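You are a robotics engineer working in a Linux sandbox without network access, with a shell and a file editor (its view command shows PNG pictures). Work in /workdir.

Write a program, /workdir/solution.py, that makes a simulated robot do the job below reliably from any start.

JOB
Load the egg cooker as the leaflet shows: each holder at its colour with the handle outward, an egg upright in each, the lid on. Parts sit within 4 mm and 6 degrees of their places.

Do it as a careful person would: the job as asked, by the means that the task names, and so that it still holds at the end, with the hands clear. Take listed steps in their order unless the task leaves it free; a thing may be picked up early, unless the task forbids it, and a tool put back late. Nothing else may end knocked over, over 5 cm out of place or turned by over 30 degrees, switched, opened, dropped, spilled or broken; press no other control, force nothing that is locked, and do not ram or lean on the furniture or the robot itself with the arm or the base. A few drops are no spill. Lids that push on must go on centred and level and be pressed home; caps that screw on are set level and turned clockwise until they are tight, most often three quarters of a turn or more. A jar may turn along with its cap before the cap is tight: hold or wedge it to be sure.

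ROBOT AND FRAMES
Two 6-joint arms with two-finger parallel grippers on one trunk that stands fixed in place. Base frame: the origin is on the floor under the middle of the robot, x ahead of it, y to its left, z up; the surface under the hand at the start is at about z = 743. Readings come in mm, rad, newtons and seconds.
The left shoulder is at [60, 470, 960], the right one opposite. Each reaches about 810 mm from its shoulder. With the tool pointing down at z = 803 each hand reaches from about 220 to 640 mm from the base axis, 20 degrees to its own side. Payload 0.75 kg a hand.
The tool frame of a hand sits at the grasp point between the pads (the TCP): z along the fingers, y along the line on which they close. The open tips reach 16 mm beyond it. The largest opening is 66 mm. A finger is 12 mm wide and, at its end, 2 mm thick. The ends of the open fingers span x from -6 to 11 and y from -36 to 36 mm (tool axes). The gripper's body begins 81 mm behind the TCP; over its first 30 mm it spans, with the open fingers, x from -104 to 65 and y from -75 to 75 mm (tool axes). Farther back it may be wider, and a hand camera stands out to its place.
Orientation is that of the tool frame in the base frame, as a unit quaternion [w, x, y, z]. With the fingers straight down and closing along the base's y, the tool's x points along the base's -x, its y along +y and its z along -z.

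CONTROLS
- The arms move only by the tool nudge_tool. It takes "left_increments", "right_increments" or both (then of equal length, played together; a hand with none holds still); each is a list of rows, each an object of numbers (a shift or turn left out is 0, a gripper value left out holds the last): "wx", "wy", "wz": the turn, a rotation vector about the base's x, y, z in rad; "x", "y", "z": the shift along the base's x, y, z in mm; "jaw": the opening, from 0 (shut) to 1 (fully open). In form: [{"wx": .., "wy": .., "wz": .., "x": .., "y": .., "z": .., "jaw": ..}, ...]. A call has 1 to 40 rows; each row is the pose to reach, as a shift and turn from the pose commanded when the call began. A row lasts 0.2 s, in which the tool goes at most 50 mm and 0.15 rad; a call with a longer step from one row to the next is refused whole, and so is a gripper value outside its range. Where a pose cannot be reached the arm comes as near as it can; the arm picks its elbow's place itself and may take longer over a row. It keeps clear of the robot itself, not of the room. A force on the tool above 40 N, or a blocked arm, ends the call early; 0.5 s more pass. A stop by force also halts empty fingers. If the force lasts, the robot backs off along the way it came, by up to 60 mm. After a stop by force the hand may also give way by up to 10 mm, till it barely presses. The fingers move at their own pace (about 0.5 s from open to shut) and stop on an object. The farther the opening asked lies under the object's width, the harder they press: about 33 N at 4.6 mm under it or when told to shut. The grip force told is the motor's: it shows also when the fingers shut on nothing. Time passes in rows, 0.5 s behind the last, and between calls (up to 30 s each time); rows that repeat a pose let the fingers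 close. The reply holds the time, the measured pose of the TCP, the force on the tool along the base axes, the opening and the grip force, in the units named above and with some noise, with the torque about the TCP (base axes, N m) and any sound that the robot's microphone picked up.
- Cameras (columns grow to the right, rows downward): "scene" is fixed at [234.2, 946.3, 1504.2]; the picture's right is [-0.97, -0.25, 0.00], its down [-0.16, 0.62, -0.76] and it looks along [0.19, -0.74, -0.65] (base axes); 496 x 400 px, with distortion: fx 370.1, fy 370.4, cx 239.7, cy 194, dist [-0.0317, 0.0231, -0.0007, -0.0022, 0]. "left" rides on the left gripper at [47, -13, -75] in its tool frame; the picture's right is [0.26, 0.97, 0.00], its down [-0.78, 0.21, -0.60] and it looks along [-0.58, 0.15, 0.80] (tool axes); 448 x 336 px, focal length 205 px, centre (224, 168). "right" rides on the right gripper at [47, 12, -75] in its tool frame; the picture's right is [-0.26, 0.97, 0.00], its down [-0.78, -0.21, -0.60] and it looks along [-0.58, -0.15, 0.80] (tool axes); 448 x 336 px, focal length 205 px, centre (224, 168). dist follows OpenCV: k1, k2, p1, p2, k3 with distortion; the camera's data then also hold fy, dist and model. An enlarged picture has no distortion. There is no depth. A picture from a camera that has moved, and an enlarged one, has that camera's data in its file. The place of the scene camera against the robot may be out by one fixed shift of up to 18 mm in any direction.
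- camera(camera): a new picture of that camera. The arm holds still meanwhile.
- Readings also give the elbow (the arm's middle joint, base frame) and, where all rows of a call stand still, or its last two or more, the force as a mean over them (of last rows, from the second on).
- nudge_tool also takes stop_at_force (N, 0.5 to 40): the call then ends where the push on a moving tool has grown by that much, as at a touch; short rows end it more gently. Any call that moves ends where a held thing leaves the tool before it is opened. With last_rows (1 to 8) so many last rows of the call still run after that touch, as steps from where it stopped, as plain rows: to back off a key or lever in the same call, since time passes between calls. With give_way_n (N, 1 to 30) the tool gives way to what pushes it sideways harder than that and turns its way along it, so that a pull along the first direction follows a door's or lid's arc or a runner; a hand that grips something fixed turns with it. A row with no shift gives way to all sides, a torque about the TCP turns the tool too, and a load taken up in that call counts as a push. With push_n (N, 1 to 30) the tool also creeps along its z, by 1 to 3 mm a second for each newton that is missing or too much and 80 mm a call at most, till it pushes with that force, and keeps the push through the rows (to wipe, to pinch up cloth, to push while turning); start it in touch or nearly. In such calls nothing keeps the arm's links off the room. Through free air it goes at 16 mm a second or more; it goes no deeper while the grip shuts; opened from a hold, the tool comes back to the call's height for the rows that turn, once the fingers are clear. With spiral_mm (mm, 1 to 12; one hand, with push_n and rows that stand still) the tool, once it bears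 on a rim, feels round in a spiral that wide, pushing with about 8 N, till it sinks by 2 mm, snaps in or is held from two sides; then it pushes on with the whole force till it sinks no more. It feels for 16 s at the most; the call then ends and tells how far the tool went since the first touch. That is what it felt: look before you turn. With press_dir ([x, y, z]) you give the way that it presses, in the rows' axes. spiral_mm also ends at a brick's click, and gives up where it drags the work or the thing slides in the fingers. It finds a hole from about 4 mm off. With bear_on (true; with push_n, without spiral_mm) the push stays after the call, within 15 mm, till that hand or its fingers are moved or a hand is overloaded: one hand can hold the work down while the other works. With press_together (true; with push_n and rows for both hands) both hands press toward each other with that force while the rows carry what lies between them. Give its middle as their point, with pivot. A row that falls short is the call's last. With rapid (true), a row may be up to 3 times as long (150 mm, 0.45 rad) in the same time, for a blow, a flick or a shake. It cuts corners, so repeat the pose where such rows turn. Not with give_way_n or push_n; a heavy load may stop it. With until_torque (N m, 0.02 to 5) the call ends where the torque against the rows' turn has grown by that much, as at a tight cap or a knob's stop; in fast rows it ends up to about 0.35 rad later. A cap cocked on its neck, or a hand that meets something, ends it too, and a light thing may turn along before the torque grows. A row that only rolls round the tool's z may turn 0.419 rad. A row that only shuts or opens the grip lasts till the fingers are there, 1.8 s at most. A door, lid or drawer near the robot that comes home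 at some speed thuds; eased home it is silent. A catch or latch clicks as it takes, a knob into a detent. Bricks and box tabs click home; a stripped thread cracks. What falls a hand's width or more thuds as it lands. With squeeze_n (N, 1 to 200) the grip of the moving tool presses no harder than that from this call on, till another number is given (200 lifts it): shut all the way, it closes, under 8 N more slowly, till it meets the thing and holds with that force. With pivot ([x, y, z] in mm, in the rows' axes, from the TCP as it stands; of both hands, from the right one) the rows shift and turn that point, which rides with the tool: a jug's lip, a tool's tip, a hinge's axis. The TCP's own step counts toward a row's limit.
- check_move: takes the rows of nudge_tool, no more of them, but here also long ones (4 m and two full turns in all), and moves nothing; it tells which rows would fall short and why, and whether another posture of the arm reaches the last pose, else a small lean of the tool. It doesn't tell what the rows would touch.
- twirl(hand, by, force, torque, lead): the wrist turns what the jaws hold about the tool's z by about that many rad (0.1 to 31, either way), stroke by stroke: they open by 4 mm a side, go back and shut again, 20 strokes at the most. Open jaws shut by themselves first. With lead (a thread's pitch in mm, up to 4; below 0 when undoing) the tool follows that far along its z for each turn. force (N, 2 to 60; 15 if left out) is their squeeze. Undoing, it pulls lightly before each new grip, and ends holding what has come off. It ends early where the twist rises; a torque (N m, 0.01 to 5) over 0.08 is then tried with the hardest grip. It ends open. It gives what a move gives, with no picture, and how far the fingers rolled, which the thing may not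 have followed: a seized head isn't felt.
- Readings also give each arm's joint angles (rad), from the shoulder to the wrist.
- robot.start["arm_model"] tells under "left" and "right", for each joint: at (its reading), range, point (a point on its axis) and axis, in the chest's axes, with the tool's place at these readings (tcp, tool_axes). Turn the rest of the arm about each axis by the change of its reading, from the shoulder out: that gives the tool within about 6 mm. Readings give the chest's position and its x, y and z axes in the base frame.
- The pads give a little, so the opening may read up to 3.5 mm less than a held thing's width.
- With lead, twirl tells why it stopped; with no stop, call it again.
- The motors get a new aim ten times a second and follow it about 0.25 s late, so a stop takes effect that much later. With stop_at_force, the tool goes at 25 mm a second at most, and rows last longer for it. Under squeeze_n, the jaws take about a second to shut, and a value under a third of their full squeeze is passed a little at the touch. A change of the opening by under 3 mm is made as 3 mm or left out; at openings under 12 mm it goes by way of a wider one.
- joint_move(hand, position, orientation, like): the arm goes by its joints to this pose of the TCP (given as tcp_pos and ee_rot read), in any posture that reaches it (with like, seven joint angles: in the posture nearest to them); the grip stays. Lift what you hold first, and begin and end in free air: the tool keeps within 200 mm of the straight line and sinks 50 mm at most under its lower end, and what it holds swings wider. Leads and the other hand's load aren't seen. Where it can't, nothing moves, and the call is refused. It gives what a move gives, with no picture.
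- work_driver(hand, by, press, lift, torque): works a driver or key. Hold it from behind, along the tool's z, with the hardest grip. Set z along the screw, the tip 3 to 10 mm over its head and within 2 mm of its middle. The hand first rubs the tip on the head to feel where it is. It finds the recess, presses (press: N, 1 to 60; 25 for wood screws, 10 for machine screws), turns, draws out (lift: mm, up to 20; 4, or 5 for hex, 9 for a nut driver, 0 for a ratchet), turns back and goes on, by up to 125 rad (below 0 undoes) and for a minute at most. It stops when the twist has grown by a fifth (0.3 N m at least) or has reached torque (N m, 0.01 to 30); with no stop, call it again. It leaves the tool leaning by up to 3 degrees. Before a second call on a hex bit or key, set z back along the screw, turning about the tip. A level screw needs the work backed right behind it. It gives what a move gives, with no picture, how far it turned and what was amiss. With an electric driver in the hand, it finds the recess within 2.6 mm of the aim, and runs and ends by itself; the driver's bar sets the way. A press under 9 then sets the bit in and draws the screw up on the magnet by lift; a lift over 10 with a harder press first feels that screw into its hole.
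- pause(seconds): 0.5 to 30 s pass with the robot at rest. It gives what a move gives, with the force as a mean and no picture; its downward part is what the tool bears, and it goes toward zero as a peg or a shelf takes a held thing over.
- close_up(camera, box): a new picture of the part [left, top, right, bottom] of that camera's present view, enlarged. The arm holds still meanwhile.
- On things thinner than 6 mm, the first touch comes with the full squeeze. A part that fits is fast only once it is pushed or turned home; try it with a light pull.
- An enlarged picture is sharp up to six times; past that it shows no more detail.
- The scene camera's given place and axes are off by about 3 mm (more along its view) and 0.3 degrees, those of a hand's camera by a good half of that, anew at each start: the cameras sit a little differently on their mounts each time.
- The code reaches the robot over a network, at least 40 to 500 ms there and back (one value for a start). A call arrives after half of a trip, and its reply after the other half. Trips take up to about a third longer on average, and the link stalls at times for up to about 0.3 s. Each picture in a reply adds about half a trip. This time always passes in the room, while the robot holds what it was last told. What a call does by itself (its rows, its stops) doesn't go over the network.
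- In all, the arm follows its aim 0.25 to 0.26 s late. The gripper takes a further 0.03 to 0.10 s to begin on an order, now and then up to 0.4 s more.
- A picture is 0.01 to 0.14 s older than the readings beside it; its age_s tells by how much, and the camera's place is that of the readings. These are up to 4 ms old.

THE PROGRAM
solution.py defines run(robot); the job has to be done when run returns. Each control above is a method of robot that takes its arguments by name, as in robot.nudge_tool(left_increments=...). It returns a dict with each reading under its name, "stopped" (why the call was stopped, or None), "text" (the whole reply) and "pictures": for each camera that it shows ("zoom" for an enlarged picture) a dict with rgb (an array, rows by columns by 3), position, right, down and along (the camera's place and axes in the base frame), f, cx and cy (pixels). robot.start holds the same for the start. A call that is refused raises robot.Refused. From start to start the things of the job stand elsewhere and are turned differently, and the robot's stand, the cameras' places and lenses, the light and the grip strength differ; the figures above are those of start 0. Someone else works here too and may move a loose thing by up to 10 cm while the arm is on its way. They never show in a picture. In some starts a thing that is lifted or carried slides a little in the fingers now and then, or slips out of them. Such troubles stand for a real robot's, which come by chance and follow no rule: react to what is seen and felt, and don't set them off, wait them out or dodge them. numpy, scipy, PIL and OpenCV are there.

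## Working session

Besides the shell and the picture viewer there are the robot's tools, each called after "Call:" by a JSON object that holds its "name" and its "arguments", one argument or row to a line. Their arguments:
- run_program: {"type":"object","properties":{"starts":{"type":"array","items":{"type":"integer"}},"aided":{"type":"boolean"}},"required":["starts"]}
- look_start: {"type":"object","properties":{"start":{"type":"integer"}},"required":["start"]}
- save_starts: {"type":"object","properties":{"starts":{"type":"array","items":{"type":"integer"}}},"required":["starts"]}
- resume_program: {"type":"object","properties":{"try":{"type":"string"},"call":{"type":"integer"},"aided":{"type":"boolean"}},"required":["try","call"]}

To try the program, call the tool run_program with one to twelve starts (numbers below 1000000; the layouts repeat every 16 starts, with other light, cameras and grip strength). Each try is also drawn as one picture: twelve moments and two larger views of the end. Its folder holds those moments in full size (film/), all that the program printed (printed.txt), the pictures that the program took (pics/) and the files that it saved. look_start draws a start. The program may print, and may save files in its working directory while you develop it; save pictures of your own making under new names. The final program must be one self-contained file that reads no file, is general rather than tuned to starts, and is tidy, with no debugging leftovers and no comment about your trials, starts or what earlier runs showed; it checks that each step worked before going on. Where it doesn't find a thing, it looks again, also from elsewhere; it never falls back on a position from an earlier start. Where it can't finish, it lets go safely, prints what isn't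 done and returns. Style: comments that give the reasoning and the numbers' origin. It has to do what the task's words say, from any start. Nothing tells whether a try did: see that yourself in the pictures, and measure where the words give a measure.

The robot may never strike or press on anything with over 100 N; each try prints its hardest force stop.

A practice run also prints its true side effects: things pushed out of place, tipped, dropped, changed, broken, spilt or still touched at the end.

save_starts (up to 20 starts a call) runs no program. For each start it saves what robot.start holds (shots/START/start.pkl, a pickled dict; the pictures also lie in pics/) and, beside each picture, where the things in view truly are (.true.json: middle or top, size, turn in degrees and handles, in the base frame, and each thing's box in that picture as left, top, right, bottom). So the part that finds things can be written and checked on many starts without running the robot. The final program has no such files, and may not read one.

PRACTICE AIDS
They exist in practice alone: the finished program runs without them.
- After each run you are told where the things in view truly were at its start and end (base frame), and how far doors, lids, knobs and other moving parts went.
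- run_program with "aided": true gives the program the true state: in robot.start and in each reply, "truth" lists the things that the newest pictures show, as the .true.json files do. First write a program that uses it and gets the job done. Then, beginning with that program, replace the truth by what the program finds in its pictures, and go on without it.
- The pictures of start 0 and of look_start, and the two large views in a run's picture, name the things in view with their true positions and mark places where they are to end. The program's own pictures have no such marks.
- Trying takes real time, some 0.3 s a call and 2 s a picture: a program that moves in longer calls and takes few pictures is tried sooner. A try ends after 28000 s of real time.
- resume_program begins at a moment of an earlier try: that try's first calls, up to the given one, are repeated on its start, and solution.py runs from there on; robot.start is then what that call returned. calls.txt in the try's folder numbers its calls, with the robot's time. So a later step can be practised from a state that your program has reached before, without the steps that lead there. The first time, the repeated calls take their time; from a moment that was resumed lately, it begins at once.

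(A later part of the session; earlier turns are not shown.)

```bash
cd /workdir; cat parts/8_transfer.py parts/9_job.py
```

```text
# ------------------------------------------------------------------------------- moving things

EGG_SQUEEZE = 12    # twenty times an egg's weight, and well under what cracks a shell


class Transfer:
    """One arm's handling of one thing, from the grasp to the release."""

    def __init__(self, lookout, arm, thing, start):
        self.lookout, self.planner, self.world = lookout, lookout.planner, lookout.world
        self.arm, self.thing = arm, thing
        self.place, self.turn = start, np.eye(4)    # whence the thing comes, later where it goes

    def grasp(self, hold, width):
        """Go to the thing, looking on the way whether it is still there, and shut the fingers."""
        arm, thing = self.arm, self.thing
        gap = self.planner.widest_gap(arm, thing, thing.pose @ hold, width)
        arm.hold = hold  # DEBUG

        def way():
            return self.planner.way_back(arm, thing.pose @ hold)

        self.planner.travel(arm, arm.inverse(way()[-1]), width + gap)
        for steps in ([3, 2], [1], []):
            self.check_table(arm.look())
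            if steps:
                arm.follow(arm.inverse(way()[steps]), 20)
        arm.settle(way()[1], TIP[None], gap / 6)
        arm.follow(arm.inverse(way()[:1]), 8)
        is_egg = thing.shape is EGG
        for tries_left in (2, 1, 0):
            # A finger that meets a standing egg 1 mm early rolls it by over 2 degrees.
            arm.settle(way()[0], TIP[None], 1.2, way()[0][:3, 1] * is_egg)
            debug_say(f"bend {100 * (arm.joints[2] - BEND):.0f}", "at grasp", untwist(inv(way()[0]) @ arm.tool.pose) / doubt(1, 1, 1, 1))  # DEBUG
            arm.grip(0, squeeze_n=EGG_SQUEEZE if is_egg else 200)
            debug_say("closed", arm.opening, untwist(inv(way()[0]) @ arm.tool.pose) / doubt(1, 1, 1, 1), debug_truth(arm, thing) if thing.shape is EGG else "")  # DEBUG
            # The arm may creep while the fingers shut, and leave them too near an edge.  Then they
            # take a new grip, except on an egg, which might fall over meanwhile.
            if is_egg or not tries_left or norm((inv(way()[0]) @ arm.tool.pose)[:3:2, 3]) < 3.5:
                break
            arm.grip(width + NARROW_GAP)
        if not max(width - 6, width / 2) < arm.opening < width + 3:
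            raise Trouble(f"the fingers shut to {arm.opening} mm instead of on the {thing}")
        tips = arm.tool.pose @ shift(*TIP)      # the fingers have centred the thing between them
        off_centre = (inv(tips) @ way()[0] @ shift(*TIP))[1, 3]
        thing.attach(arm.tool, shift(*-off_centre * tips[:3, 1]) @ thing.pose)
        thing.loosen(np.r_[1, 0.3, 1, np.full(3, 1.5 * DEG)], tips)
        arm.held = thing

    def check_table(self, view):
        """Make sure that nobody has moved the thing or one of its neighbours."""
        thing, world = self.thing, self.world
        doubtful = [other for other in self.lookout.take_in(view, thing)
                    if other.parent is world.table and other.shape in GRASPS
                    and norm(other.middle - thing.middle) < 150]
        if world.share_in_view(view, thing) > 0.3:
            doubtful.insert(0, thing)
        for other in doubtful:
            seen = world.observe(view, other, nudged=True) or self.seen_from_afar(other)
            if not seen and other.parent is world.table:
                world.forget(other)
                raise Trouble(f"the {other} is no longer where it was")

    def seen_from_afar(self, thing):
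        return self.lookout.confirm(self.lookout.overview(thing.surroundings(12), 2), thing)

    def check_hold(self, thorough=False):
        """Measure how the thing sits in the fingers, since it may have slid."""
        arm, thing = self.arm, self.thing
        thing.loosen(SLIDE / 6, arm.tool.pose @ shift(*TIP))
        seen = self.lookout.confirm(arm.look(), thing)
        if thorough or not seen:
            seen |= self.seen_from_afar(thing)
        debug_say("in hand", seen, arm.opening, untwist(arm.hold @ thing.local) / doubt(1, 1, 1, 1), debug_truth(arm, thing) if thorough else "")  # DEBUG
        return seen

    def lift(self):
        arm = self.arm
        arm.follow(arm.nearest_joints(self.planner.way_up(arm, arm.tool.pose, self.place)[1:]), 12)
        if not self.check_hold():
            raise Trouble(f"the {self.thing} is not seen in the hand")

    def costs(self, place):
        """The cost of each turn with which the thing, as it is held, can be left at the place."""
        return self.planner.access(self.arm, self.thing, place, inv(self.thing.local)[None],
                                   np.array([self.arm.opening]))[:, 0]

    def aim_at(self, place):
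        # Of turns that are equally good, take the one that is nearest.
        swing = norm(untwist(inv(place.pose @ place.turns()) @ self.thing.pose)[:, 3:], axis=1)
        costs = self.costs(place) + 0.02 * swing
        debug_say("put costs", costs.min())  # DEBUG
        if not np.isfinite(costs.min()):
            raise Trouble(f"the {self.thing} does not fit its place as it is held")
        self.place, self.turn = place, place.turns()[costs.argmin()]

    def tool(self, rise=0.0):
        """The tool's pose that holds the thing so far above its place."""
        x, y, _ = np.multiply.outer(self.place.mouth, np.greater(rise, 5))
        return shift(x, y, rise) @ self.place.pose @ self.turn @ inv(self.thing.local)

    def height(self):
        return self.thing.pose[2, 3] - self.place.pose[2, 3]

    def move_to(self, rise, pace):
        heights = np.linspace(self.height(), rise, 2 + int(abs(self.height() - rise) / 10))[1:]
        self.arm.follow(self.arm.inverse(self.tool(heights)), pace)
        debug_say("down", rise, self.place.error(self.thing), self.arm.reply[self.arm.side + "_wrist_force"])  # DEBUG

    def steady(self, rise):
        self.arm.settle(self.tool(rise), moved(self.thing.local, self.thing.shape.corners[::2]), 1.2)
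        debug_say("hover", self.place.error(self.thing))  # DEBUG

    def put(self, place):
        """Carry the thing over the place and lower it into it; where it catches, try again."""
        arm = self.arm
        self.aim_at(place)
        self.planner.travel(arm, arm.inverse(self.planner.way_up(arm, self.tool(), place)[-1]))
        self.check_hold(thorough=True)
        self.aim_at(place)
        arm.follow(arm.inverse(self.planner.way_up(arm, self.tool(), place)[:0:-1]), 12)
        for _ in range(4):
            self.check_hold(thorough=True)
            if self.enter() and self.touch_down():
                return self.release()
            self.move_to(place.depth + 8, 8)
        raise Trouble(f"the {self.thing} does not go down into its place")

    def set_right(self, place):
        """Correct a thing that is in its place already, without taking it out."""
        self.aim_at(place)
        if not self.touch_down():
            raise Trouble(f"the {self.thing} does not go down into its place")
        self.release()

    def enter(self):
        """Lower the thing past the edge at which a close fit begins."""
        depth = self.place.depth
        self.steady(depth + 6)
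        if depth > 15:
            self.move_to(depth - 12, 5)
            self.check_hold()
            if self.height() > depth - 6 or norm(self.place.error(self.thing)[3:5]) > 3:
                return False
            self.move_to(6, 8)
        return True

    def touch_down(self):
        self.steady(4)
        if self.thing.shape is EGG and not self.place.in_cooker:
            # Dragged along the table by 2 mm an egg tips over, so it is let go just above it.
            for rise in (1.5, 1, 0.5, 0):
                if self.height() > 1.8:
                    self.move_to(rise, 3)
        else:
            self.move_to(0, 3)
            for depth in (2.5, 4.5, 7):     # until the thing stays behind the command
                self.arm.press(self.tool(), depth)
                debug_say("press", depth, self.place.error(self.thing), self.arm.reply[self.arm.side + "_wrist_force"])  # DEBUG
                if self.height() > 2.2 - depth:
                    break
        return self.height() < (5 if self.place.in_cooker else 9)

    def let_go(self, support):
        """Open the fingers as wide as there is room for."""
        arm, thing = self.arm, self.thing
        arm.held = None
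        thing.attach(support, thing.pose)
        thing.loosen(doubt(1.5, 1.5, 2, 2), shift(*thing.middle))
        arm.grip(arm.opening + self.planner.widest_gap(arm, thing, arm.tool.pose, arm.opening))

    def come_to_rest(self):
        """Expect what the place does to a thing that is let go: a ring centres, a floor levels.

        The lid is left to be measured in full, since a rib on the rim would tilt it only little.
        """
        thing, place = self.thing, self.place
        local = inv(place.pose) @ thing.pose
        if thing.shape is EGG and place.in_cooker:
            thing.attach(place.parent, place.pose)
            thing.loosen(doubt(0.6, 0.8, 2.5, 0), place.pose @ shift(z=EGG_WAIST))
            place.parent.loosen(doubt(1, 0, 0, 1))      # the light holder may have given way
        elif thing.shape is not LID and tilt_of(place.pose) < 1:
            thing.attach(place.parent, place.pose @ flat(*local[:2, 3], 0, yaw_of(local)))
            thing.loosen(doubt(2.5, 0.3, 1.5 if thing.shape is EGG else 0.1, 2))

    def release(self):
        """Let go, draw back, and see whether the thing has stayed."""
        arm, thing = self.arm, self.thing
        debug_say("before release", debug_truth(arm, thing) if thing.shape is EGG else "")  # DEBUG
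        self.let_go(self.place.parent)
        self.come_to_rest()
        way = arm.nearest_joints(self.planner.way_back(arm, arm.tool.pose))
        arm.follow(way[1:3], 10)
        seen = self.lookout.confirm(arm.look(), thing)
        arm.follow(way[3:], 20)
        debug_say("left", seen, self.place.error(thing), debug_truth(arm, thing))  # DEBUG
        if not seen and not self.lookout.look_again(thing):
            raise Trouble(f"the {thing} did not stay where it was put")

    def abandon(self):
        """After a trouble: put down what the hand still holds, and get clear."""
        arm, thing, place = self.arm, self.thing, self.place
        if arm.held:
            arm.grip(0)
            if arm.opening > 2:
                return self.set_aside()
            arm.held = None
            if place.in_cooker and norm(place.error(thing)[:2]) < 15:   # it may have fallen in
                thing.attach(place.parent, place.pose @ self.turn)
                thing.loosen(doubt(3, 3, 6, 3), shift(*thing.middle))
                self.get_clear()
                return self.lookout.look_again(thing)
            self.world.forget(thing)
        self.get_clear()

    def set_aside(self):
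        """Lift the thing straight out and put it on the table, standing or else lying."""
        arm = self.arm
        rise = self.planner.cruise() - self.thing.surroundings(0)[:, 2].min()
        if rise > 0:
            arm.follow(arm.nearest_joints(shift(z=np.linspace(0, rise, 8)[1:]) @ arm.tool.pose), 12)
        self.check_hold(thorough=True)
        for place in self.planner.stops(self.thing):
            if np.isfinite(self.costs(place).min()):
                return self.put(place)
        raise Trouble(f"there is no place to set the {self.thing} down")

    def get_clear(self):
        arm = self.arm
        if arm.tool.pose[2, 3] < self.planner.cruise() + 10:
            arm.grip(arm.opening + NARROW_GAP)
            arm.follow(arm.nearest_joints(self.planner.way_back(arm, arm.tool.pose)[1:]), 15)

    def give_up(self):
        """As a last resort, lower the thing where it is until something bears it, and let go."""
        arm = self.arm
        if arm.held:
            drop = self.thing.surroundings(0)[:, 2].min() - self.world.height
            with contextlib.suppress(Trouble):
                for tool in shift(z=-np.arange(0, drop + 3, 3)) @ arm.tool.pose:
                    arm.follow(arm.nearest_joints(tool[None]), 3)
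                    if arm.tool.pose[2, 3] > tool[2, 3] + 4:
                        break
            self.let_go(self.world.table)
        self.get_clear()


# ------------------------------------------------------------------------------------- the job

# A step is a kind of part and a colour.  The leaflet orders the stages, but not the steps within
# one.  Holders stay in the later stages because their neighbours and the eggs may nudge them.
HOLDERS, EGGS = ([(shape, colour) for colour in COLOURS] for shape in (HOLDER, EGG))
STAGES = [[(GUARD, None)], [(GRID, None)], HOLDERS[:3], HOLDERS, HOLDERS + EGGS, [(LID, None)]]
# The share of the tolerance beyond which a part is taken up, for each round over a stage.  The
# first rounds keep a quarter for the error of measuring; the later ones are for mishaps.
ROUNDS = (0.75, 0.75, 0.75, 1, 1, 1.25, 1.25, 1.25)


class Job:
    def __init__(self, robot):
        self.world = World()
        self.arms = [Arm(robot, self.world, side) for side in ("left", "right")]
        self.planner = Planner(self.world, self.arms)
        self.lookout = Lookout(robot, self.planner)
        self.cells = {}         # colour: the cell at its mark
        self.transfer = None    # the one that is under way

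    @property
    def cooker(self):
        if not self.world.all(COOKER):
            raise Trouble("the cooker is not found")
        return self.world.all(COOKER)[0]

    def prepare(self):
        """Swing the arms out of the view, high over all things, and find those."""
        for arm in self.arms:
            arm.take_over()
        for arm in self.arms:
            self.attempt(arm.follow, [np.r_[arm.joints[0], arm.parked[1:]], arm.parked], 35)
        self.attempt(self.lookout.survey)
        for _ in range(3):
            self.attempt(self.study_cooker)
            if self.cells:
                return self.attempt(self.lookout.search)
        raise Trouble("it is not known which holder goes where")

    def study_cooker(self):
        """Read the marks, and learn each arm's errors, from five pictures by each hand."""
        votes = np.zeros((6, 6))
        for arm in self.arms[::-1]:
            for view in self.lookout.tour(self.cooker.pose[:3, 3] + (0, 0, RIM), 5, [arm]):
                self.lookout.take_in(view)
                votes += self.lookout.read_marks(view, self.cooker)
        pairs = linear_sum_assignment(votes, maximize=True)
        debug_say("cooker", self.cooker.pose[:3, 3], yaw_of(self.cooker.pose) / DEG, votes[pairs], pairs[1])  # DEBUG
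        if np.count_nonzero(votes[pairs]) < 5:
            raise Trouble("the marks on the rim cannot be read")
        self.cells = {COLOURS[colour]: CELLS[cell] for colour, cell in zip(*pairs)}

    def part(self, shape, colour):
        """The part for a step, or None if none is known."""
        parts = self.world.all(shape)
        if shape is HOLDER:
            parts = [part for part in parts if part.colour == colour]
        if shape is EGG:
            holder = self.part(HOLDER, colour)
            parts = [part for part in parts if part.parent in (self.world.table, holder)]
        # An egg that is in this holder already; or else the nearest, since it may bar the others.
        return min(parts, default=None, key=lambda part: (
            part.parent is self.world.table, part.tries,
            min(norm(part.middle - arm.shoulder) for arm in self.arms)))

    def loaded(self, shape, colour):
        """The step's part if it is in the cooker, or else None."""
        part = self.part(shape, colour)
        return part if part and part.in_cooker else None

    def seat(self, shape, colour):
        """The place that the leaflet shows for a part."""
        floor = FLOOR + GUARD_PLATE
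        if shape is GUARD:      # its feet are set in, so the close fit begins at the plate
            return Place(shape, self.cooker, shift(z=FLOOR), RIM - FLOOR - 8)
        if shape is GRID:
            return Place(shape, self.cooker, shift(z=floor), RIM - floor)
        if shape is LID:        # it passes between the handles
            return Place(shape, self.cooker, shift(z=RIM - LID_RIB), 48)
        if shape is HOLDER:
            x, side = self.cells[colour]
            outward = flat(x, side * ROW, floor, (side - 1) * np.pi / 2)
            return Place(shape, self.cooker, outward, GRID_WALL)
        if not self.loaded(HOLDER, colour):
            raise Trouble("the holder for this egg is not in the cooker")
        # An egg keeps away from the handle's stem for as long as it can.
        return Place(shape, self.loaded(HOLDER, colour), shift(z=EGG_IN_RING), 6, (0, -7, 0))

    def goal(self, shape, colour):
        """The place to aim for.  The grid has 2.5 mm of play in the cooker, and a holder 2 mm in
        the grid: it enters its cell in the middle and then uses most of that toward its seat."""
        place, grid = self.seat(shape, colour), self.loaded(GRID, None)
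        if shape is HOLDER and grid:
            middle = flat(*grid.local[:2, 3], 0, wrapped(yaw_of(grid.local), np.pi)) @ place.local
            toward = np.clip((place.local - middle)[:3, 3], -1.5, 1.5)
            place.local, place.mouth = shift(*toward) @ middle, self.cooker.pose[:3, :3] @ -toward
        return place

    def misfit(self, step):
        """How much of the tolerance of 4 mm and 6 degrees the step's part uses up."""
        part = self.loaded(*step)
        if not part:
            return np.inf
        error = self.seat(*step).error(part)
        return max(norm(error[:3]) / 4, norm(error[3:]) / 6)

    def place_of(self, thing, goal):
        """The thing's present place, with the depth from which it has to be lifted straight."""
        if thing.parent is goal.parent:
            return Place(thing.shape, thing.parent, thing.local, goal.depth)
        raised = thing.shape is EGG and thing.pose[2, 3] > self.world.height + EGG_IN_BOARD / 2
        return Place(thing.shape, thing.parent, thing.local, 10 * raised)

    def bring(self, step):
        """Bring a part to its place, by way of the table where one grasp does not serve."""
        thing, goal = self.part(*step), self.goal(*step)
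        if not thing:
            raise Trouble(f"{self.describe(step)} is not found")
        thing.tries += 1
        for _ in range(6):
            start = self.place_of(thing, goal)
            arm, grasp, target = self.planner.first_leg(thing, start, goal)
            self.transfer = Transfer(self.lookout, arm, thing, start)
            self.transfer.grasp(grasp["pose"], grasp["width"])
            if target is goal and norm(goal.error(thing)[:3]) < 6:
                self.transfer.set_right(goal)
            else:
                self.transfer.lift()
                self.transfer.put(target)
            self.transfer = None
            debug_save(self)  # DEBUG
            if target is goal:
                debug_say("misfit", self.describe(step), round(self.misfit(step), 2), self.seat(*step).error(thing))  # DEBUG
                return
        raise Trouble(f"the {thing} gets no nearer to its place")

    def review(self, stage):
        """Measure anew, from three sides, how the parts of a stage sit."""
        for part in filter(None, (self.loaded(*step) for step in stage)):
            part.loosen(doubt(0, 0, 1, 0) if part.shape is EGG else doubt(1, 0, 0, 1),
                        shift(*part.middle))
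        for view in self.lookout.tour(self.cooker.pose[:3, 3] + (0, 0, RIM), 3):
            self.lookout.take_in(view)
        for step in stage:  # DEBUG
            debug_say("review", self.describe(step), round(self.misfit(step), 2), self.loaded(*step) and self.seat(*step).error(self.loaded(*step)))  # DEBUG

    def recover(self):
        """Free the hand, find out anew where things are, and look closely at the doubtful ones."""
        if self.transfer:
            self.transfer.abandon()
            self.transfer = None
        for arm in self.arms:
            arm.take_over()
        settled = [thing for thing in self.world.things
                   if not thing.tries or thing.parent is not self.world.table]
        self.lookout.survey()
        self.lookout.search()
        for spot in [thing.middle for thing in self.world.things if thing not in settled]:
            for view in self.lookout.tour(spot, 3):
                self.lookout.take_stock(view, spot)
        for egg in self.world.all(EGG):
            if tilt_of(egg.pose) > 45 * DEG:
                self.lookout.tell_ends(egg)

    def attempt(self, action, *arguments):
        """Carry out an action, and recover if it meets with trouble."""
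        for _ in range(5):
            try:
                return action(*arguments)
            except Trouble as trouble:
                print("Trouble:", trouble)
                debug_say("TROUBLE", trouble)  # DEBUG
                action, arguments = self.recover, ()
        raise Trouble("one trouble follows another")

    def load(self):
        for stage in STAGES:
            if debug_skip(self, stage): continue  # DEBUG
            for allowed in ROUNDS:
                allowed /= 2 if stage[0][0] is GRID else 1     # the holders inherit its error
                amiss = [step for step in stage if self.misfit(step) > allowed]
                if not amiss:
                    break
                for step in amiss:
                    self.attempt(self.bring, step)
                self.attempt(self.review, stage)
            if max(map(self.misfit, stage)) > 2.5:
                raise Trouble("nothing more may go in while a part is out of its place")

    def describe(self, step):
        shape, colour = step
        return f"the {NAMES[shape]}" + (f" for the {colour} mark" if colour else "")

    def finish(self):
        """Leave the hands empty and clear, and tell what is not done."""
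        try:
            if self.transfer:
                self.transfer.give_up()
            self.planner.park()
        except Trouble as trouble:
            print("Not parked:", trouble)
        steps = dict.fromkeys(itertools.chain(*STAGES))
        undone = [self.describe(step) for step in steps if self.misfit(step) > 1]
        print("Not in place: " + ", ".join(undone) if undone else "The egg cooker is loaded.")
        debug_end(self)  # DEBUG


def run(robot):
    job = Job(robot)
    try:
        job.prepare()
        debug_save(job)  # DEBUG
        job.load()
    except Trouble as trouble:
        print("Giving up:", trouble)
    job.finish()
```

```bash
cd /workdir; cat parts/5_arm.py; cat build.py
```

```text
# ---------------------------------------------------------------------------- cameras and arms

class Camera(Frame):
    def __init__(self, robot, name, belief, parent, deviation):
        picture = robot.start["pictures"][name]
        pose = camera_pose(picture)
        super().__init__(belief, parent, inv(parent.pose) @ pose if parent else pose, deviation)
        self.robot, self.name = robot, name
        self.focal, self.centre = picture["f"], np.array([picture["cx"], picture["cy"]])
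        self.size = np.array(picture["rgb"].shape[1::-1])

    def view(self, points, per_mm):
        """A picture of the points with so many pixels to a mm, stitched from close-ups."""
        seen = moved(inv(self.pose), points)
        pixels = seen[:, :2] / np.maximum(seen[:, 2:], 30) * self.focal + self.centre
        zoom = np.clip(per_mm * seen[:, 2].max() / self.focal, 1, 6)   # no detail past six times
        tile = self.size / zoom
        low = np.clip(pixels.min(0), 0, self.size - tile / 2)
        high = np.clip(pixels.max(0), low + tile / 2, self.size)
        counts = np.ceil((high - low) / (0.92 * tile))   # the overlap allows for the distortion
        size, centre = ((high - low) * zoom).astype(int), (self.centre - low) * zoom
        canvas = np.zeros((size[1], size[0], 4), np.uint8)
        hull = cv2.convexHull(np.float32(pixels))
        for index in lattice(np.arange(counts[0]), np.arange(counts[1])):
            middle = low + (index + 0.5) * (high - low) / counts
            if cv2.pointPolygonTest(hull, middle.tolist(), True) < -0.4 * norm(tile):
                continue
            corner = np.clip(middle - tile / 2, 0, self.size - tile)
            part = np.round(np.r_[corner, corner + tile]).astype(int).tolist()
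            picture = self.robot.close_up(camera=self.name, box=part)["pictures"]["zoom"]
            scale = zoom * self.focal / picture["f"]
            offset = centre - 0.5 - scale * (np.array([picture["cx"], picture["cy"]]) - 0.5)
            layer = cv2.warpAffine(cv2.cvtColor(np.uint8(picture["rgb"]), cv2.COLOR_RGB2RGBA),
                                   np.c_[scale * np.eye(2), offset], size.tolist(),
                                   flags=cv2.INTER_CUBIC)
            filled = cv2.erode(layer[..., 3], np.ones((5, 5))) == 255
            canvas[filled] = layer[filled]
        view = View(canvas[..., :3], zoom * self.focal, centre, self)
        view.free &= cv2.erode(canvas[..., 3], np.ones((11, 11))) > 0
        return view


# The arm as `arm_model` describes it: the upper arm is cranked by BEND, the wrist is spherical.
UPPER_ARM, FOREARM, HAND_LENGTH, BEND = 305.85, 300.0, 199.75, 0.196
LOWEST = np.array([-2.6, -1.7, BEND + 0.16, -2.2, 0.15, -3.04])     # short of the joints' stops,
HIGHEST = np.array([2.6, 1.215, 3.0, 2.2, 2.19, 3.04])              # a straight elbow or wrist
RESERVE = np.array([0.1, 0.025, 0.15, 0.1, 0.1, 0.12])  # plans leave this much for corrections
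REACH = 596.0   # from shoulder to wrist, with that reserve
PARKED = np.array([1.3, -0.6, 1.9, 0, 1.5, 0])      # swung outward, clear of the scene's view
SLACK = doubt(0.6, 0.6, 0.1, 0.1)   # what the arm's constant errors leave unexplained at the tool


class Arm(Frame):
    """One arm.  As a frame it is the tool, and its six errors are those of the joint readings.

    Joint angles here leave out the reading's idle third one, and count alike on both sides.
    """

    def __init__(self, robot, world, side):
        sign = 1 if side == "left" else -1
        self.stand = Frame(world.belief, None, shift(60, 470 * sign, 960), doubt(5, 2, 0.5, 0))
        super().__init__(world.belief, self.stand, None, np.repeat([0.7, 2.5], 3) * DEG)
        self.robot, self.world, self.side = robot, world, side
        self.mirror = np.array([-sign, 1, 1, -sign, 1, -sign])
        self.parked = PARKED * (sign, 1, 1, 1, 1, 1)
        self.held = self.command = None
        self.read(robot.start)
        self.tool = Frame(world.belief, self, np.eye(4), SLACK)
        self.camera = Camera(robot, side, world.belief, self.tool, doubt(1.7, 2.2, 0.2, 0.2))

    def read(self, reply):
        self.reply = reply
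        self.reading = np.delete(reply[f"{self.side}_joint angles"], 2) * self.mirror
        self.opening = reply[f"{self.side}_width"]

    @property
    def joints(self):
        return self.reading + self.belief.errors[self.slot]

    @property
    def shoulder(self):
        return self.stand.pose[:3, 3]

    @property
    def pose(self):
        return self.forward(self.joints)[0]

    def forward(self, joints, as_read=False):
        """The tool's pose and the places of the wrist and the elbow, truly or as they are read."""
        turn, lift, bend, roll, pitch, spin = np.moveaxis(joints, -1, 0)
        stand = self.stand.base if as_read else self.stand.pose
        elbow = stand @ about("z", turn) @ about("y", lift + BEND) @ shift(z=UPPER_ARM)
        wrist = elbow @ about("y", bend - BEND) @ shift(z=FOREARM)
        hand = about("z", roll) @ about("y", pitch) @ about("z", spin) @ shift(z=HAND_LENGTH)
        return wrist @ hand, wrist[..., :3, 3], elbow[..., :3, 3]

    def inverse(self, tool):
        """The joint angles, elbow up; beyond the arm's reach they lie outside the limits."""
        wrist = inv(self.stand.pose) @ tool @ (inv(self.tool.local) @ shift(z=-HAND_LENGTH))
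        x, y, z = np.moveaxis(wrist[..., :3, 3], -1, 0)
        bend = np.arccos(np.clip((x * x + y * y + z * z - UPPER_ARM ** 2 - FOREARM ** 2)
                                 / (2 * UPPER_ARM * FOREARM), -1, 1))
        turn = np.arctan2(y, x)
        lift = (np.arctan2(np.hypot(x, y), z)
                - np.arctan2(FOREARM * np.sin(bend), UPPER_ARM + FOREARM * np.cos(bend)))
        hand = about("y", -lift - bend) @ about("z", -turn) @ wrist
        roll = np.arctan2(hand[..., 1, 2], hand[..., 0, 2])
        spin = np.arctan2(hand[..., 2, 1], -hand[..., 2, 0])
        return np.stack([turn, lift - BEND, bend + BEND, roll, tilt_of(hand), spin], -1)

    def allows(self, joints, reserve=1.0):
        reading, margin = joints - self.belief.errors[self.slot], reserve * RESERVE
        return ((reading > LOWEST + margin) & (reading < HIGHEST - margin)).all(-1)

    def nearest_joints(self, tool):
        """Joint angles within the limits that come close to the poses."""
        errors = self.belief.errors[self.slot]
        joints = self.inverse(self.drawn_in(tool, REACH + 7))
        return np.clip(joints, LOWEST + errors, HIGHEST + errors)

    def drawn_in(self, tool, reach=REACH):
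        """The poses, shifted level toward the shoulder as far as the reach demands."""
        wrist = tool[..., :3, 3] - HAND_LENGTH * tool[..., :3, 2] - self.shoulder
        out = norm(wrist[..., :2], axis=-1)
        excess = np.maximum(out - np.sqrt(np.maximum(reach ** 2 - wrist[..., 2] ** 2, 4e4)), 0)
        return shift(-wrist[..., 0] * excess / out, -wrist[..., 1] * excess / out) @ tool

    def room(self, joints, opening, things):
        """The least distance of the hand and the forearm from the things and the table."""
        tool, wrist, elbow = self.forward(joints)
        points = moved(np.float32(tool), np.float32(hand_skin(opening)))
        rooms = [clearance(points, things), points[..., 2].min(-1) - self.world.height,
                 clearance(np.linspace(wrist, elbow, 9, axis=-2), things, 70) - 45]
        for thing in things:    # a handle is so slim that it could pass between those points
            if thing.shape is HOLDER and norm(tool[:, :3, 3] - thing.middle, axis=1).min() < 200:
                rooms.append(hand_distance(moved(inv(tool) @ thing.pose, HANDLE), opening) - 1)
        return np.minimum.reduce(rooms)

    def lead(self, joints, directions):
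        """By how much the command has to lead the joints, against gravity and friction.

        Weights (kg), softness (rad per N m) and friction (rad) are fitted to slow moves.
        """
        def energy(angles):
            tool, wrist, elbow = self.forward(angles)
            return 0.00981 * (0.86 * elbow[..., 2] + 0.88 * wrist[..., 2] + 0.32 * tool[..., 2, 3])
        load = (energy(joints[:, None] + 1e-4 * np.eye(6)) - energy(joints)[:, None]) / 1e-4
        friction = (3.7, 3.2, 4.5, 2.5, 2, 4.5) + np.abs(load) * (0, 1.25, 1.1, 0, 0, 0)
        return (load * (0, 2.8, 2.8, 4, 4, 0) + directions * friction) / 1000

    def at_ease(self):
        """The command that holds the arm where it is without straining against anything."""
        return np.clip(self.reading + self.lead(self.reading[None], 0)[0], LOWEST, HIGHEST)

    def take_over(self):
        """Command the present pose outright, since rows count from the commanded pose.

        That is unknown at first, and a stop of either arm resets it for both.
        """
        self.command = self.at_ease()
        pose = self.forward(self.command, as_read=True)[0]
        turn = np.roll(Rotation.from_matrix(pose[:3, :3]).as_quat(), 1)
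        try:
            self.read(self.robot.joint_move(
                hand=self.side, position=pose[:3, 3].tolist(), orientation=turn.tolist(),
                like=np.insert(self.command * self.mirror, 2, 0).tolist()))
        except self.robot.Refused:
            debug_say("joint_move refused")  # DEBUG
            self.command = self.reading

    def send(self, commands, opening=None, **options):
        """One call of nudge_tool, with a row for each set of commanded joint angles."""
        poses = self.forward(np.vstack([self.command, commands]), as_read=True)[0]
        steps = np.c_[poses[1:, :3, 3] - poses[0, :3, 3], untwist(poses[1:] @ inv(poses[0]))[:, 3:]]
        jaw = {} if opening is None else {"jaw": float(np.clip(opening / 66, 0, 1))}
        rows = [dict(zip(("x", "y", "z", "wx", "wy", "wz"), row), **jaw) for row in steps.tolist()]
        before = self.reading
        try:
            self.read(self.robot.nudge_tool(**{f"{self.side}_increments": rows}, **options))
            stop = self.reply["stopped"] or next((key for key in self.reply if "reach" in key), "")
        except self.robot.Refused as refusal:
            stop = refusal
        self.command = commands[-1]
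        self.tool.fade(0.98 * np.exp(-norm(self.reading - before)), SLACK)
        debug_send(self, commands, opening, options)  # DEBUG
        if stop:
            self.take_over()
            raise Trouble(f"the {self.side} arm did not finish its move: {stop}")

    def in_rows(self, start, path, pace, turn):
        """Joint angles along a path, so dense that the tool goes and turns no more than this."""
        track = [start]
        for goal in path:
            poses = self.forward(np.linspace(track[-1], goal, 21))[0]
            steps = untwist(inv(poses[:-1]) @ poses[1:])
            rows = 20 * max(norm(steps[:, :3], axis=1).max() / pace,
                            norm(steps[:, 3:], axis=1).max() / turn)
            track += list(np.linspace(track[-1], goal, int(rows) + 2)[1:])
        return np.array(track)

    def follow(self, path, pace, opening=None):
        """Move through true joint angles, with the tool going up to `pace` mm in a row."""
        if not self.allows(np.array(path), -0.4).all():
            raise Trouble(f"the {self.side} arm cannot reach that pose")
        track = self.in_rows(self.joints, path, pace, 0.09) - self.belief.errors[self.slot]
        directions = np.clip(np.diff(track, axis=0) / 0.001, -1, 1)
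        commands = np.clip(track[1:] + self.lead(track[1:], directions), LOWEST, HIGHEST)
        commands = self.in_rows(self.command, commands, 48, 0.13)[1:]   # a row's own limits
        # A call's turn is a single rotation vector, so it has to stay well under half a turn.
        for part in np.array_split(commands, np.ceil(len(commands) / 26)):
            self.send(part, opening)

    def settle(self, tool, points, tolerance, keen=(0, 0, 0)):
        """Correct the pose until these points of the tool are within `tolerance` of their aims.

        Height counts half, and a miss along the direction `keen` threefold.
        """
        goal, extra = self.inverse(tool), 0
        for attempt in range(14):
            miss = moved(tool, points) - moved(self.tool.pose, points)
            miss = np.maximum(norm(miss * (1, 1, 0.5), axis=1), 3 * np.abs(miss @ keen))
            debug_settle(self, tool, miss)  # DEBUG
            if miss.max() < tolerance * max(1, attempt / 7):    # friction scatters by about 0.6 mm
                break
            before = goal - self.joints
            self.follow([goal + extra], 10)
            after = goal - self.joints      # a joint that sticks is urged on
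            extra = np.where(before * after > 0, extra + np.clip(0.6 * after, -0.003, 0.003), 0)

    def press(self, tool, depth):
        """Aim below a pose, by the joints that a force from below would load.

        Aiming straight down would bend the wrist on as well and drag the thing by about 2 mm.
        """
        joints = self.inverse(tool)
        slopes = (self.forward(joints + 1e-4 * np.eye(6))[0][:, 2, 3]
                  - self.forward(joints)[0][2, 3]) / 1e-4
        self.follow([joints - depth * slopes / (slopes @ slopes)], 3)

    def grip(self, opening, **options):
        """Work the fingers.  They shake the arm, which would creep if it were under strain."""
        self.send(self.at_ease()[None])
        self.send(np.tile(self.command, (3, 1)), opening, **options)

    def hide(self, view, opening=None):
        """Leave out of a view what this arm covers in it."""
        back = inv(view.camera.pose)
        for finger in finger_sections(opening or self.opening, FINGER[:, 0]):
            for piece in np.concatenate([finger[:-1], finger[1:]], 1):
                view.cover(moved(back @ self.tool.pose, piece), 6)
        if view.camera is not self.camera:
            view.cover(moved(back @ self.tool.pose, HAND.skin), 6)
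            _, wrist, elbow = self.forward(self.joints)
            for link in moved(back, np.array([[wrist, elbow], [elbow, self.shoulder]])):
                view.cover(link, 45 * view.focal / max(link[:, 2].min(), 200))

    def look(self):
        picture = self.robot.camera(camera=self.side)["pictures"][self.side]
        view = View(picture["rgb"], self.camera.focal, self.camera.centre, self.camera)
        self.hide(view)
        return view


"""python3 build.py [final | extra.py ...]  -> solution.py ; also writes dev/lib.py"""
import sys,glob,re
parts=sorted(glob.glob('/workdir/parts/[0-9]*.py'))
src=''.join(open(p).read() for p in parts)
dbg=open('/workdir/parts/debug.py').read()
open('/workdir/dev/lib.py','w').write(src+'\n'+dbg)
if sys.argv[1:]==['final']:
    out=''.join(l for l in src.splitlines(True) if not l.rstrip().endswith('# DEBUG')).rstrip()+'\n'
elif sys.argv[1:]==['lib']: sys.exit()
else:
    out=src+'\n'+dbg+''.join(open(p).read() for p in sys.argv[1:])
compile(out,'solution.py','exec')
open('/workdir/solution.py','w').write(out)
print(len(out.splitlines()),'lines')
```

```bash
cd /workdir; ls runs/033_start18 | head -20; ls runs/033_start18/film; ls runs/033_start18/pics | wc -l; cat runs/033_start18/printed.txt | tail -20; grep -n "TROUBLE\|search\|found\|forget" runs/033_start18/log.txt | sed -n 18,70p | cut -c1-160
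```

```text
calls.txt
film
film.png
fit001.jpg
fit002.jpg
fit003.jpg
fit004.jpg
fit005.jpg
fit006.jpg
fit007.jpg
fit008.jpg
fit009.jpg
fit010.jpg
fit011.jpg
fit012.jpg
fit013.jpg
fit014.jpg
fit015.jpg
fit016.jpg
fit017.jpg
00_0s.png
01_85s.png
02_200s.png
03_330s.png
04_513s.png
05_787s.png
06_1226s.png
07_1528s.png
08_1881s.png
09_2323s.png
10_3191s.png
11_3603s.png
948
    return action(*arguments)
  File "solution.py", line 1985, in review
    for view in self.lookout.tour(self.cooker.pose[:3, 3] + (0, 0, RIM), 3):
                ~~~~~~~~~~~~~~~~~^^^^^^^^^^^^^^^^^^^^^^^^^^^^^^^^^^^^^^^^^^
  File "solution.py", line 1485, in tour
    self.planner.travel(arm, posture, 66)
    ~~~~~~~~~~~~~~~~~~~^^^^^^^^^^^^^^^^^^
  File "solution.py", line 1449, in travel
    arm.follow(self.route(arm, joints), 25 if arm.held else 36, opening)
    ~~~~~~~~~~^^^^^^^^^^^^^^^^^^^^^^^^^^^^^^^^^^^^^^^^^^^^^^^^^^^^^^^^^^
  File "solution.py", line 1098, in follow
    self.send(part, opening)
    ~~~~~~~~~^^^^^^^^^^^^^^^
  File "solution.py", line 1072, in send
    debug_send(self, commands, opening, options)  # DEBUG
    ~~~~~~~~~~^^^^^^^^^^^^^^^^^^^^^^^^^^^^^^^^^^
  File "solution.py", line 2168, in debug_send
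    if r['time'] > DBG.get('cap', 1e9): raise RuntimeError('time cap of the practice run')
                                        ^^^^^^^^^^^^^^^^^^^^^^^^^^^^^^^^^^^^^^^^^^^^^^^^^^
RuntimeError: time cap of the practice run
36:[14] found blue holder [ 423.7 -218.   803.9] 0
45:[172] forget element guard [361.  438.8 746.8]
46:[172] TROUBLE the element guard is no longer where it was
48:[183] found element guard [361.8 358.8 763.8] 0
303:[931] TROUBLE the left arm did not finish its move: stopped in row 7 (left hand): the held thing left the tool; the commanded pose is now the measured one
304:[934] forget blue holder [274.1 -12.3 805. ]
305:[951] search [350.    0.  766.4] ['holder']
306:[1007] search [ 630.  -160.   766.2] ['holder']
307:[1047] search [430.    0.  766.2] ['holder']
308:[1083] search [ 630.  -280.   766.3] ['holder']
309:[1120] search [670.    0.  766.3] ['holder']
310:[1150] search [670.  280.  766.2] ['holder']
311:[1191] search [ 230.  -160.   766.2] ['holder']
312:[1226] search [630.  -80.  766.2] ['holder']
313:[1256] search [670.  120.  766.2] ['holder']
314:[1299] search [ 510.  -280.   766.2] ['holder']
315:[1334] search [ 710.  -320.   766.3] ['holder']
316:[1358] search [ 590.  -400.   766.2] ['holder']
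317:[1382] search [550.    0.  766.3] ['holder']
318:[1408] search [510.  320.  766.3] ['holder']
322:[1482] TROUBLE the holder for the blue mark is not found
323:[1492] search [350.    0.  766.3] ['holder']
324:[1547] search [ 630.  -160.   766.2] ['holder']
325:[1589] search [430.    0.  766.2] ['holder']
326:[1627] search [ 630.  -280.   766.2] ['holder']
327:[1664] search [670.    0.  766.2] ['holder']
328:[1694] search [670.  280.  766.2] ['holder']
329:[1735] search [ 230.  -160.   766.2] ['holder']
330:[1773] search [630.  -80.  766.2] ['holder']
331:[1805] search [670.  120.  766.2] ['holder']
332:[1849] search [ 510.  -280.   766.2] ['holder']
333:[1885] search [ 710.  -320.   766.2] ['holder']
334:[1909] search [ 590.  -400.   766.3] ['holder']
335:[1932] search [550.    0.  766.3] ['holder']
336:[1954] search [510.  320.  766.3] ['holder']
340:[2029] TROUBLE the holder for the blue mark is not found
341:[2039] search [350.    0.  766.3] ['holder']
342:[2093] search [ 630.  -160.   766.3] ['holder']
343:[2134] search [430.    0.  766.3] ['holder']
344:[2169] search [ 630.  -280.   766.3] ['holder']
345:[2205] search [670.    0.  766.3] ['holder']
346:[2236] search [670.  280.  766.3] ['holder']
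347:[2277] search [ 230.  -160.   766.3] ['holder']
348:[2314] search [630.  -80.  766.3] ['holder']
349:[2344] search [670.  120.  766.3] ['holder']
350:[2387] search [ 510.  -280.   766.3] ['holder']
351:[2422] search [ 710.  -320.   766.3] ['holder']
352:[2445] search [ 590.  -400.   766.3] ['holder']
353:[2469] search [550.    0.  766.4] ['holder']
354:[2493] search [510.  320.  766.4] ['holder']
358:[2566] TROUBLE the holder for the blue mark is not found
359:[2577] search [350.    0.  766.4] ['holder']
360:[2631] search [ 630.  -160.   766.4] ['holder']
```

```bash
cd /workdir; cat parts/debug.py; cat dev/t_opt.py
```

```text
import pickle, time, os
np.set_printoptions(precision=1, suppress=True, linewidth=170)
DBG = dict(n=0, draw=True, cand=False, send=False, fit=True, dir='.')
def overlay(view, items, scale=2):
    im = np.clip(255 * (np.clip(view.image, 0, 255) / 255) ** 0.7, 0, 255).astype(np.uint8)[:, :, ::-1].copy()
    im[view.free == 0] = im[view.free == 0] // 2 + np.uint8([50, 0, 0])
    im = cv2.resize(im, None, fx=scale, fy=scale, interpolation=cv2.INTER_CUBIC)
    for shape, pose, blockers in items:
        edges = view.visible(shape, pose, blockers)
        if len(edges) < 2: continue
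        t, n, f = view.nearest_edges(pose, edges, 3)
        px = view.pixels(moved(pose, edges[:, :3]))
        ok = f & (np.abs(((t - px) * n).sum(1)) < 1.2)
        for p, k in zip(px, ok):
            cv2.circle(im, tuple(int(a) for a in np.round(((p + .5) * scale - .5) * 16)), 18 if scale > 1 else 12, (0, 255, 0) if k else (0, 0, 255), -1, cv2.LINE_AA, 4)
    return im
def debug_fit(view, thing, pose, blockers, quality, hits, step, surprise):
    import sys
    f = sys._getframe(3)
    main = f.f_code.co_name != 'take_in'
    if not main and not DBG.get('all'): return
    DBG['n'] += 1
    if DBG['fit']:
        log(f"   fit#{DBG['n']} {view.camera.name} {thing}: q={quality:.2f} hits={hits} step={step[:3]} {step[3:] / DEG} s={surprise:.0f}")
    if thing.shape is EGG and DBG.get('eggs') and view.image.shape[1] < 600:
        pickle.dump(dict(image=cv2.imencode('.png', np.uint8(view.image.round()))[1], free=cv2.imencode('.png', view.free)[1], focal=view.focal, centre=view.centre, cam=view.camera.pose, name=view.camera.name, pose=pose,
                         prior=thing.pose, held=type(thing.parent.parent).__name__ == 'Arm', blockers=[(NAMES[s], p) for s, p in blockers]), open(f"egg{DBG['n']:03d}.pkl", 'wb'))
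    if DBG['draw']:
        im = overlay(view, [(thing.shape, pose, blockers)], 2 if view.image.shape[1] < 600 else 1)
        if view.image.shape[1] >= 600:
            c = view.pixels(moved(pose, thing.shape.corners)); lo = np.maximum(c.min(0) - 40, 0).astype(int); hi = (c.max(0) + 40).astype(int)
            im = im[lo[1]:max(hi[1], lo[1] + 5), lo[0]:max(hi[0], lo[0] + 5)]
        if im.size: cv2.imwrite(f"{DBG['dir']}/fit{DBG['n']:03d}.jpg", im, [cv2.IMWRITE_JPEG_QUALITY, 85])
def debug_plan(self, thing, taking, leaving, costs, places, target, arm, grasp):
    P = grasp['pose']
    debug_say("plan", thing, "take", taking.min(1), "leave", leaving[0].min(1), "->", self.arms[arm].side, round(costs.min(), 1), places[target].pose[:2, 3] if target else "goal",
              "lean/roll", np.arcsin(P[2, :2]) / DEG, "w", grasp['width'], "tips", moved(P, TIP)[0], len(places))
def debug_cand(view, shape, pose, quality, hits, needed):
    if DBG['cand']:
        w = view.camera.pose @ pose
        print(f"      cand {NAMES[shape]} {w[:3, 3]} yaw {yaw_of(w) / DEG:.0f} q={quality:.2f} hits={hits}/{needed:.0f}")
def debug_settle(arm, tool, miss):
    if DBG.get('settle'): print(f"      settle {miss.max():.1f} dq={1000 * (arm.inverse(tool) - arm.joints)}")
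def debug_truth(arm, thing):
    if 'truth' not in arm.robot.start: return ''
    c = moved(thing.pose, thing.shape.corners).mean(0)
    t = arm.robot.camera(camera=arm.side).get('truth') or []
    t = [x for x in t if NAMES[thing.shape].split()[-1] == x['name'].split()[-1] and norm(np.array(x['centre']) - c) < 35]
    return f"est {c} tilt {tilt_of(thing.pose) / DEG:.1f} truth " + str([(x['centre'], x['tilt'], x['yaw']) for x in t])
def debug_end(job):
    robot = job.lookout.scene.robot
    if 'truth' not in robot.start: return
    truth = robot.camera(camera='scene')['truth']
    rows = []
    for shape, colour in dict.fromkeys(itertools.chain(*STAGES)):
        if not job.loaded(shape, colour): continue
        cell = job.cells.get(colour)
        local = {GUARD: (0, 0, 47), GRID: (0, 0, 68), LID: (0, 0, 120)}.get(shape) or (cell[0], cell[1] * (44 if shape is HOLDER else 39), 99 if shape is HOLDER else 76)
        want = moved(job.cooker.pose, np.array([local], float))[0]
        c = [x for x in truth if x['name'].split()[-1] == NAMES[shape].split()[-1] and norm(np.array(x['centre']) - want) < 30]
        if c: rows.append((shape, np.array(c[0]['centre']) - want, c[0]['tilt']))
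    if not rows: return
    off = np.median([r[1] for r in rows], 0)
    print('END offset', off, *[f"{NAMES[s].split()[-1]}:" + ','.join(f"{norm(e - off):.1f}/{t}" for k, e, t in rows if k is s) for s in (GUARD, GRID, HOLDER, EGG, LID)])
def debug_save(job):
    keep = [(o, o.robot) for o in [job.lookout.scene] + job.arms + [a.camera for a in job.arms]]
    reps = [a.reply for a in job.arms]
    names = {id(v): k for k, v in globals().items() if isinstance(v, Shape) or (isinstance(v, type) and v.__module__ == Job.__module__)}
    def enc(o, memo):
        if isinstance(o, Shape): return ('shape', names[id(o)])
        if id(type(o)) in names:
            if id(o) not in memo:
                memo[id(o)] = None
                memo[id(o)] = (names[id(type(o))], {k: enc(v, memo) for k, v in o.__dict__.items() if k not in ('robot', 'reply')})
            return ('ref', id(o))
        if isinstance(o, (list, tuple)): return (type(o).__name__, [enc(x, memo) for x in o])
        if isinstance(o, Counter): return ('val', o)
        if isinstance(o, dict): return ('dict', [(enc(k, memo), enc(v, memo)) for k, v in o.items()])
        return ('val', o)
    memo = {}
    DBG['saved'] = DBG.get('saved', -1) + 1
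    pickle.dump((enc(job, memo), memo), open(f"job{DBG['saved']:02d}.pkl", 'wb'))
    log('saved', DBG['saved'], 't =', max(r['time'] for r in reps))
def debug_skip(job, stage):
    later = STAGES[STAGES.index(stage) + 1:]
    return any(job.loaded(*s) for l in later for s in l if s not in stage)
def debug_load(path, robot=None):
    root, memo = pickle.load(open(path, 'rb')) if isinstance(path, str) else pickle.loads(path)
    objs = {k: object.__new__(globals()[v[0]]) for k, v in memo.items()}
    def dec(e):
        k, v = e
        return (globals()[v] if k == 'shape' else objs[v] if k == 'ref' else [dec(x) for x in v] if k == 'list' else tuple(dec(x) for x in v) if k == 'tuple'
                else {dec(a): dec(b) for a, b in v} if k == 'dict' else v)
    for k, (n, d) in memo.items():
        objs[k].__dict__.update({a: dec(b) for a, b in d.items()}); objs[k].robot = robot
    job = dec(root)
    if robot:
        for a in job.arms: a.read(robot.start)
    return job
def log(*a):
    if DBG.get('screen'): print(*a)
    else:
        with open('log.txt', 'a') as f: print(*a, file=f)
def debug_say(*a):
    log(f"[{DBG.get('t', 0):.0f}]", *a)
def debug_send(arm, commands, opening, options):
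    r = arm.reply; DBG['t'] = r['time']
    if r['time'] > DBG.get('cap', 1e9): raise RuntimeError('time cap of the practice run')
    odd = [l for l in r['text'].split('\n') if 'reach' in l or 'stopped' in l or 'sound' in l or 'heard' in l]
    if DBG['send'] or odd:
        log(f"      send {arm.side} t={r['time']} rows={len(commands)} tcp={arm.tool.pose[:3, 3]} F={r[arm.side + '_wrist_force']} w={arm.opening} g={r[arm.side + '_finger_force']}", odd or '')



DBG.update(settle=False, eggs=False, cap=3600)
```

View /workdir/runs/033_start18/film.png

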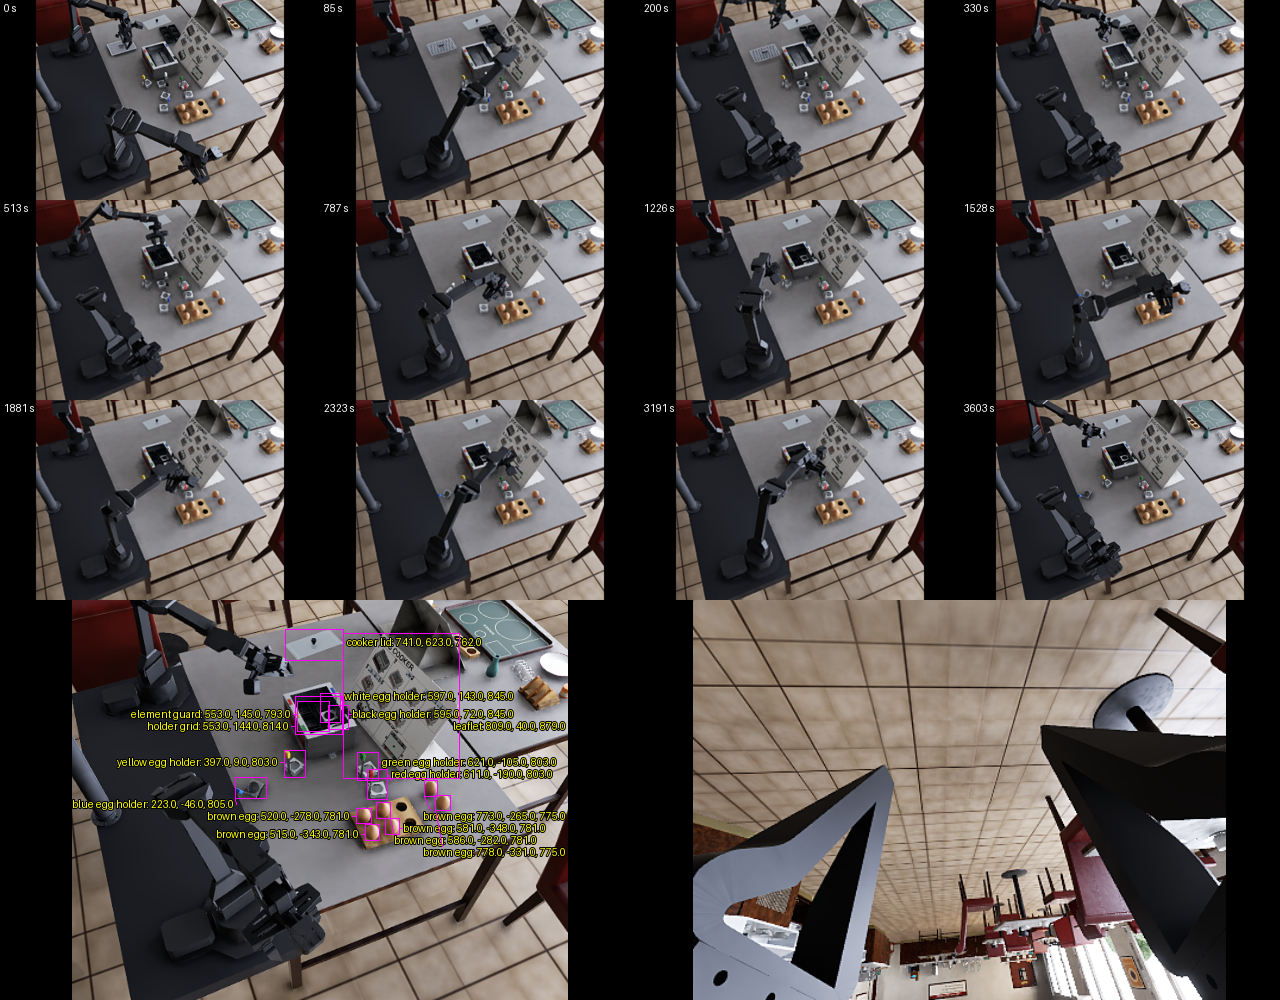

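```bash
cd /workdir; sed -n 285,305p runs/033_start18/log.txt | cut -c1-200; grep -n "" runs/033_start18/calls.txt | awk -F: '{print}' | sed -n 1,3p; awk '$0 ~ /camera|close_up/' runs/033_start18/calls.txt | awk '{print NR": "$0}' | grep -E " (9[2-9][0-9]|100[0-9])\.[0-9]" | cut -c1-120 | head -50
```

```text
   fit#116 right blue holder: q=0.85 hits=80 step=[-0.2  0.1 -0.6] [0.2 0.  0. ] s=1
   fit#117 scene blue holder: q=0.82 hits=78 step=[-0.6  0.9  1.1] [-0.1 -0.2  0.1] s=1
[889] in hand True 10.8 [-0.4 -0.8  0.5 -0.5  0.2 -0.3] est [269.9 -17.1 813.2] tilt 0.2 truth [([272.0, -16.0, 812.0], 0, 121.0)]
[892] hover [-0.5 -0.1  5.8 -0.   0.1  0.1]
[892] hover [-0.5 -0.1  5.8 -0.   0.1  0.1]
[894] down 0 [-0.  -0.9  0.2 -0.   0.1  0.1] [1.6, 0.1, 2.1]
[895] press 2.5 [-0.4 -1.2  0.2 -0.2  0.1  0.2] [1.6, 2.4, 9.9]
[895] before release 
   fit#118 right blue holder: q=0.91 hits=114 step=[-0.1  0.5  0.2] [-0.2  0.   0.1] s=1
[901] left True [-0.5 -1.   0.  -0.   0.   0.2] est [271.8 -17.4 803.4] tilt 0.0 truth [([273.0, -17.0, 803.0], 0, 121.0)]
saved 9 t = 900.8
[901] plan blue holder take [0.1 0. ] leave [1.8 inf] -> left 2.8 goal lean/roll [-18.   0.] w 18.0 tips [ 0.  30.2 95.2] 1
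   fit#119 left blue holder: q=0.82 hits=75 step=[ 0.6 -0.7 -0.4] [-0. -0. -0.] s=1
   fit#120 left blue holder: q=0.85 hits=88 step=[-0.1  0.5  1.1] [-0.   0.1 -0. ] s=3
   fit#121 left blue holder: q=0.88 hits=90 step=[-0.   0.3 -0.4] [-0.   0.   0.1] s=0
[926] bend 94 at grasp [ 0.1 -0.  -1.3  0.1 -0.  -0.1]
[929] closed 16.8 [ 1.1  0.3 -1.3  0.   0.2  0. ] 
      send left t=931.4 rows=18 tcp=[251.9 -27.4 917.1] F=[-2.6, 3.5, -1.8] w=0.0 g=19.9 ['stopped in row 7 (left hand): the held thing left the tool; the commanded pose is now the measured one']
[931] TROUBLE the left arm did not finish its move: stopped in row 7 (left hand): the held thing left the tool; the commanded pose is now the measured one
[934] forget blue holder [274.1 -12.3 805. ]
[951] search [350.    0.  766.4] ['holder']
1:1 0.8 s joint_move
2:2 1.7 s joint_move
3:3 6.0 s nudge_tool
186: 506 920.1 s camera
187: 508 921.8 s camera
188: 510 923.2 s camera
189: 527 951.0 s close_up
190: 528 951.3 s close_up
191: 529 951.6 s close_up
192: 530 952.0 s close_up
193: 531 952.3 s close_up
194: 532 952.6 s close_up
195: 533 952.9 s close_up
196: 534 953.2 s close_up
197: 535 953.6 s close_up
198: 536 953.9 s close_up
199: 537 954.2 s close_up
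200: 538 954.5 s close_up
201: 539 954.8 s close_up
202: 540 955.1 s close_up
203: 541 955.4 s close_up
204: 542 955.7 s close_up
205: 543 956.0 s close_up
206: 544 956.3 s close_up
207: 545 956.7 s close_up
208: 546 957.0 s close_up
209: 547 957.3 s close_up
210: 548 957.7 s close_up
211: 549 958.0 s close_up
212: 550 958.3 s close_up
213: 551 958.6 s close_up
214: 552 958.9 s close_up
215: 555 991.8 s camera
216: 558 1006.8 s camera
```

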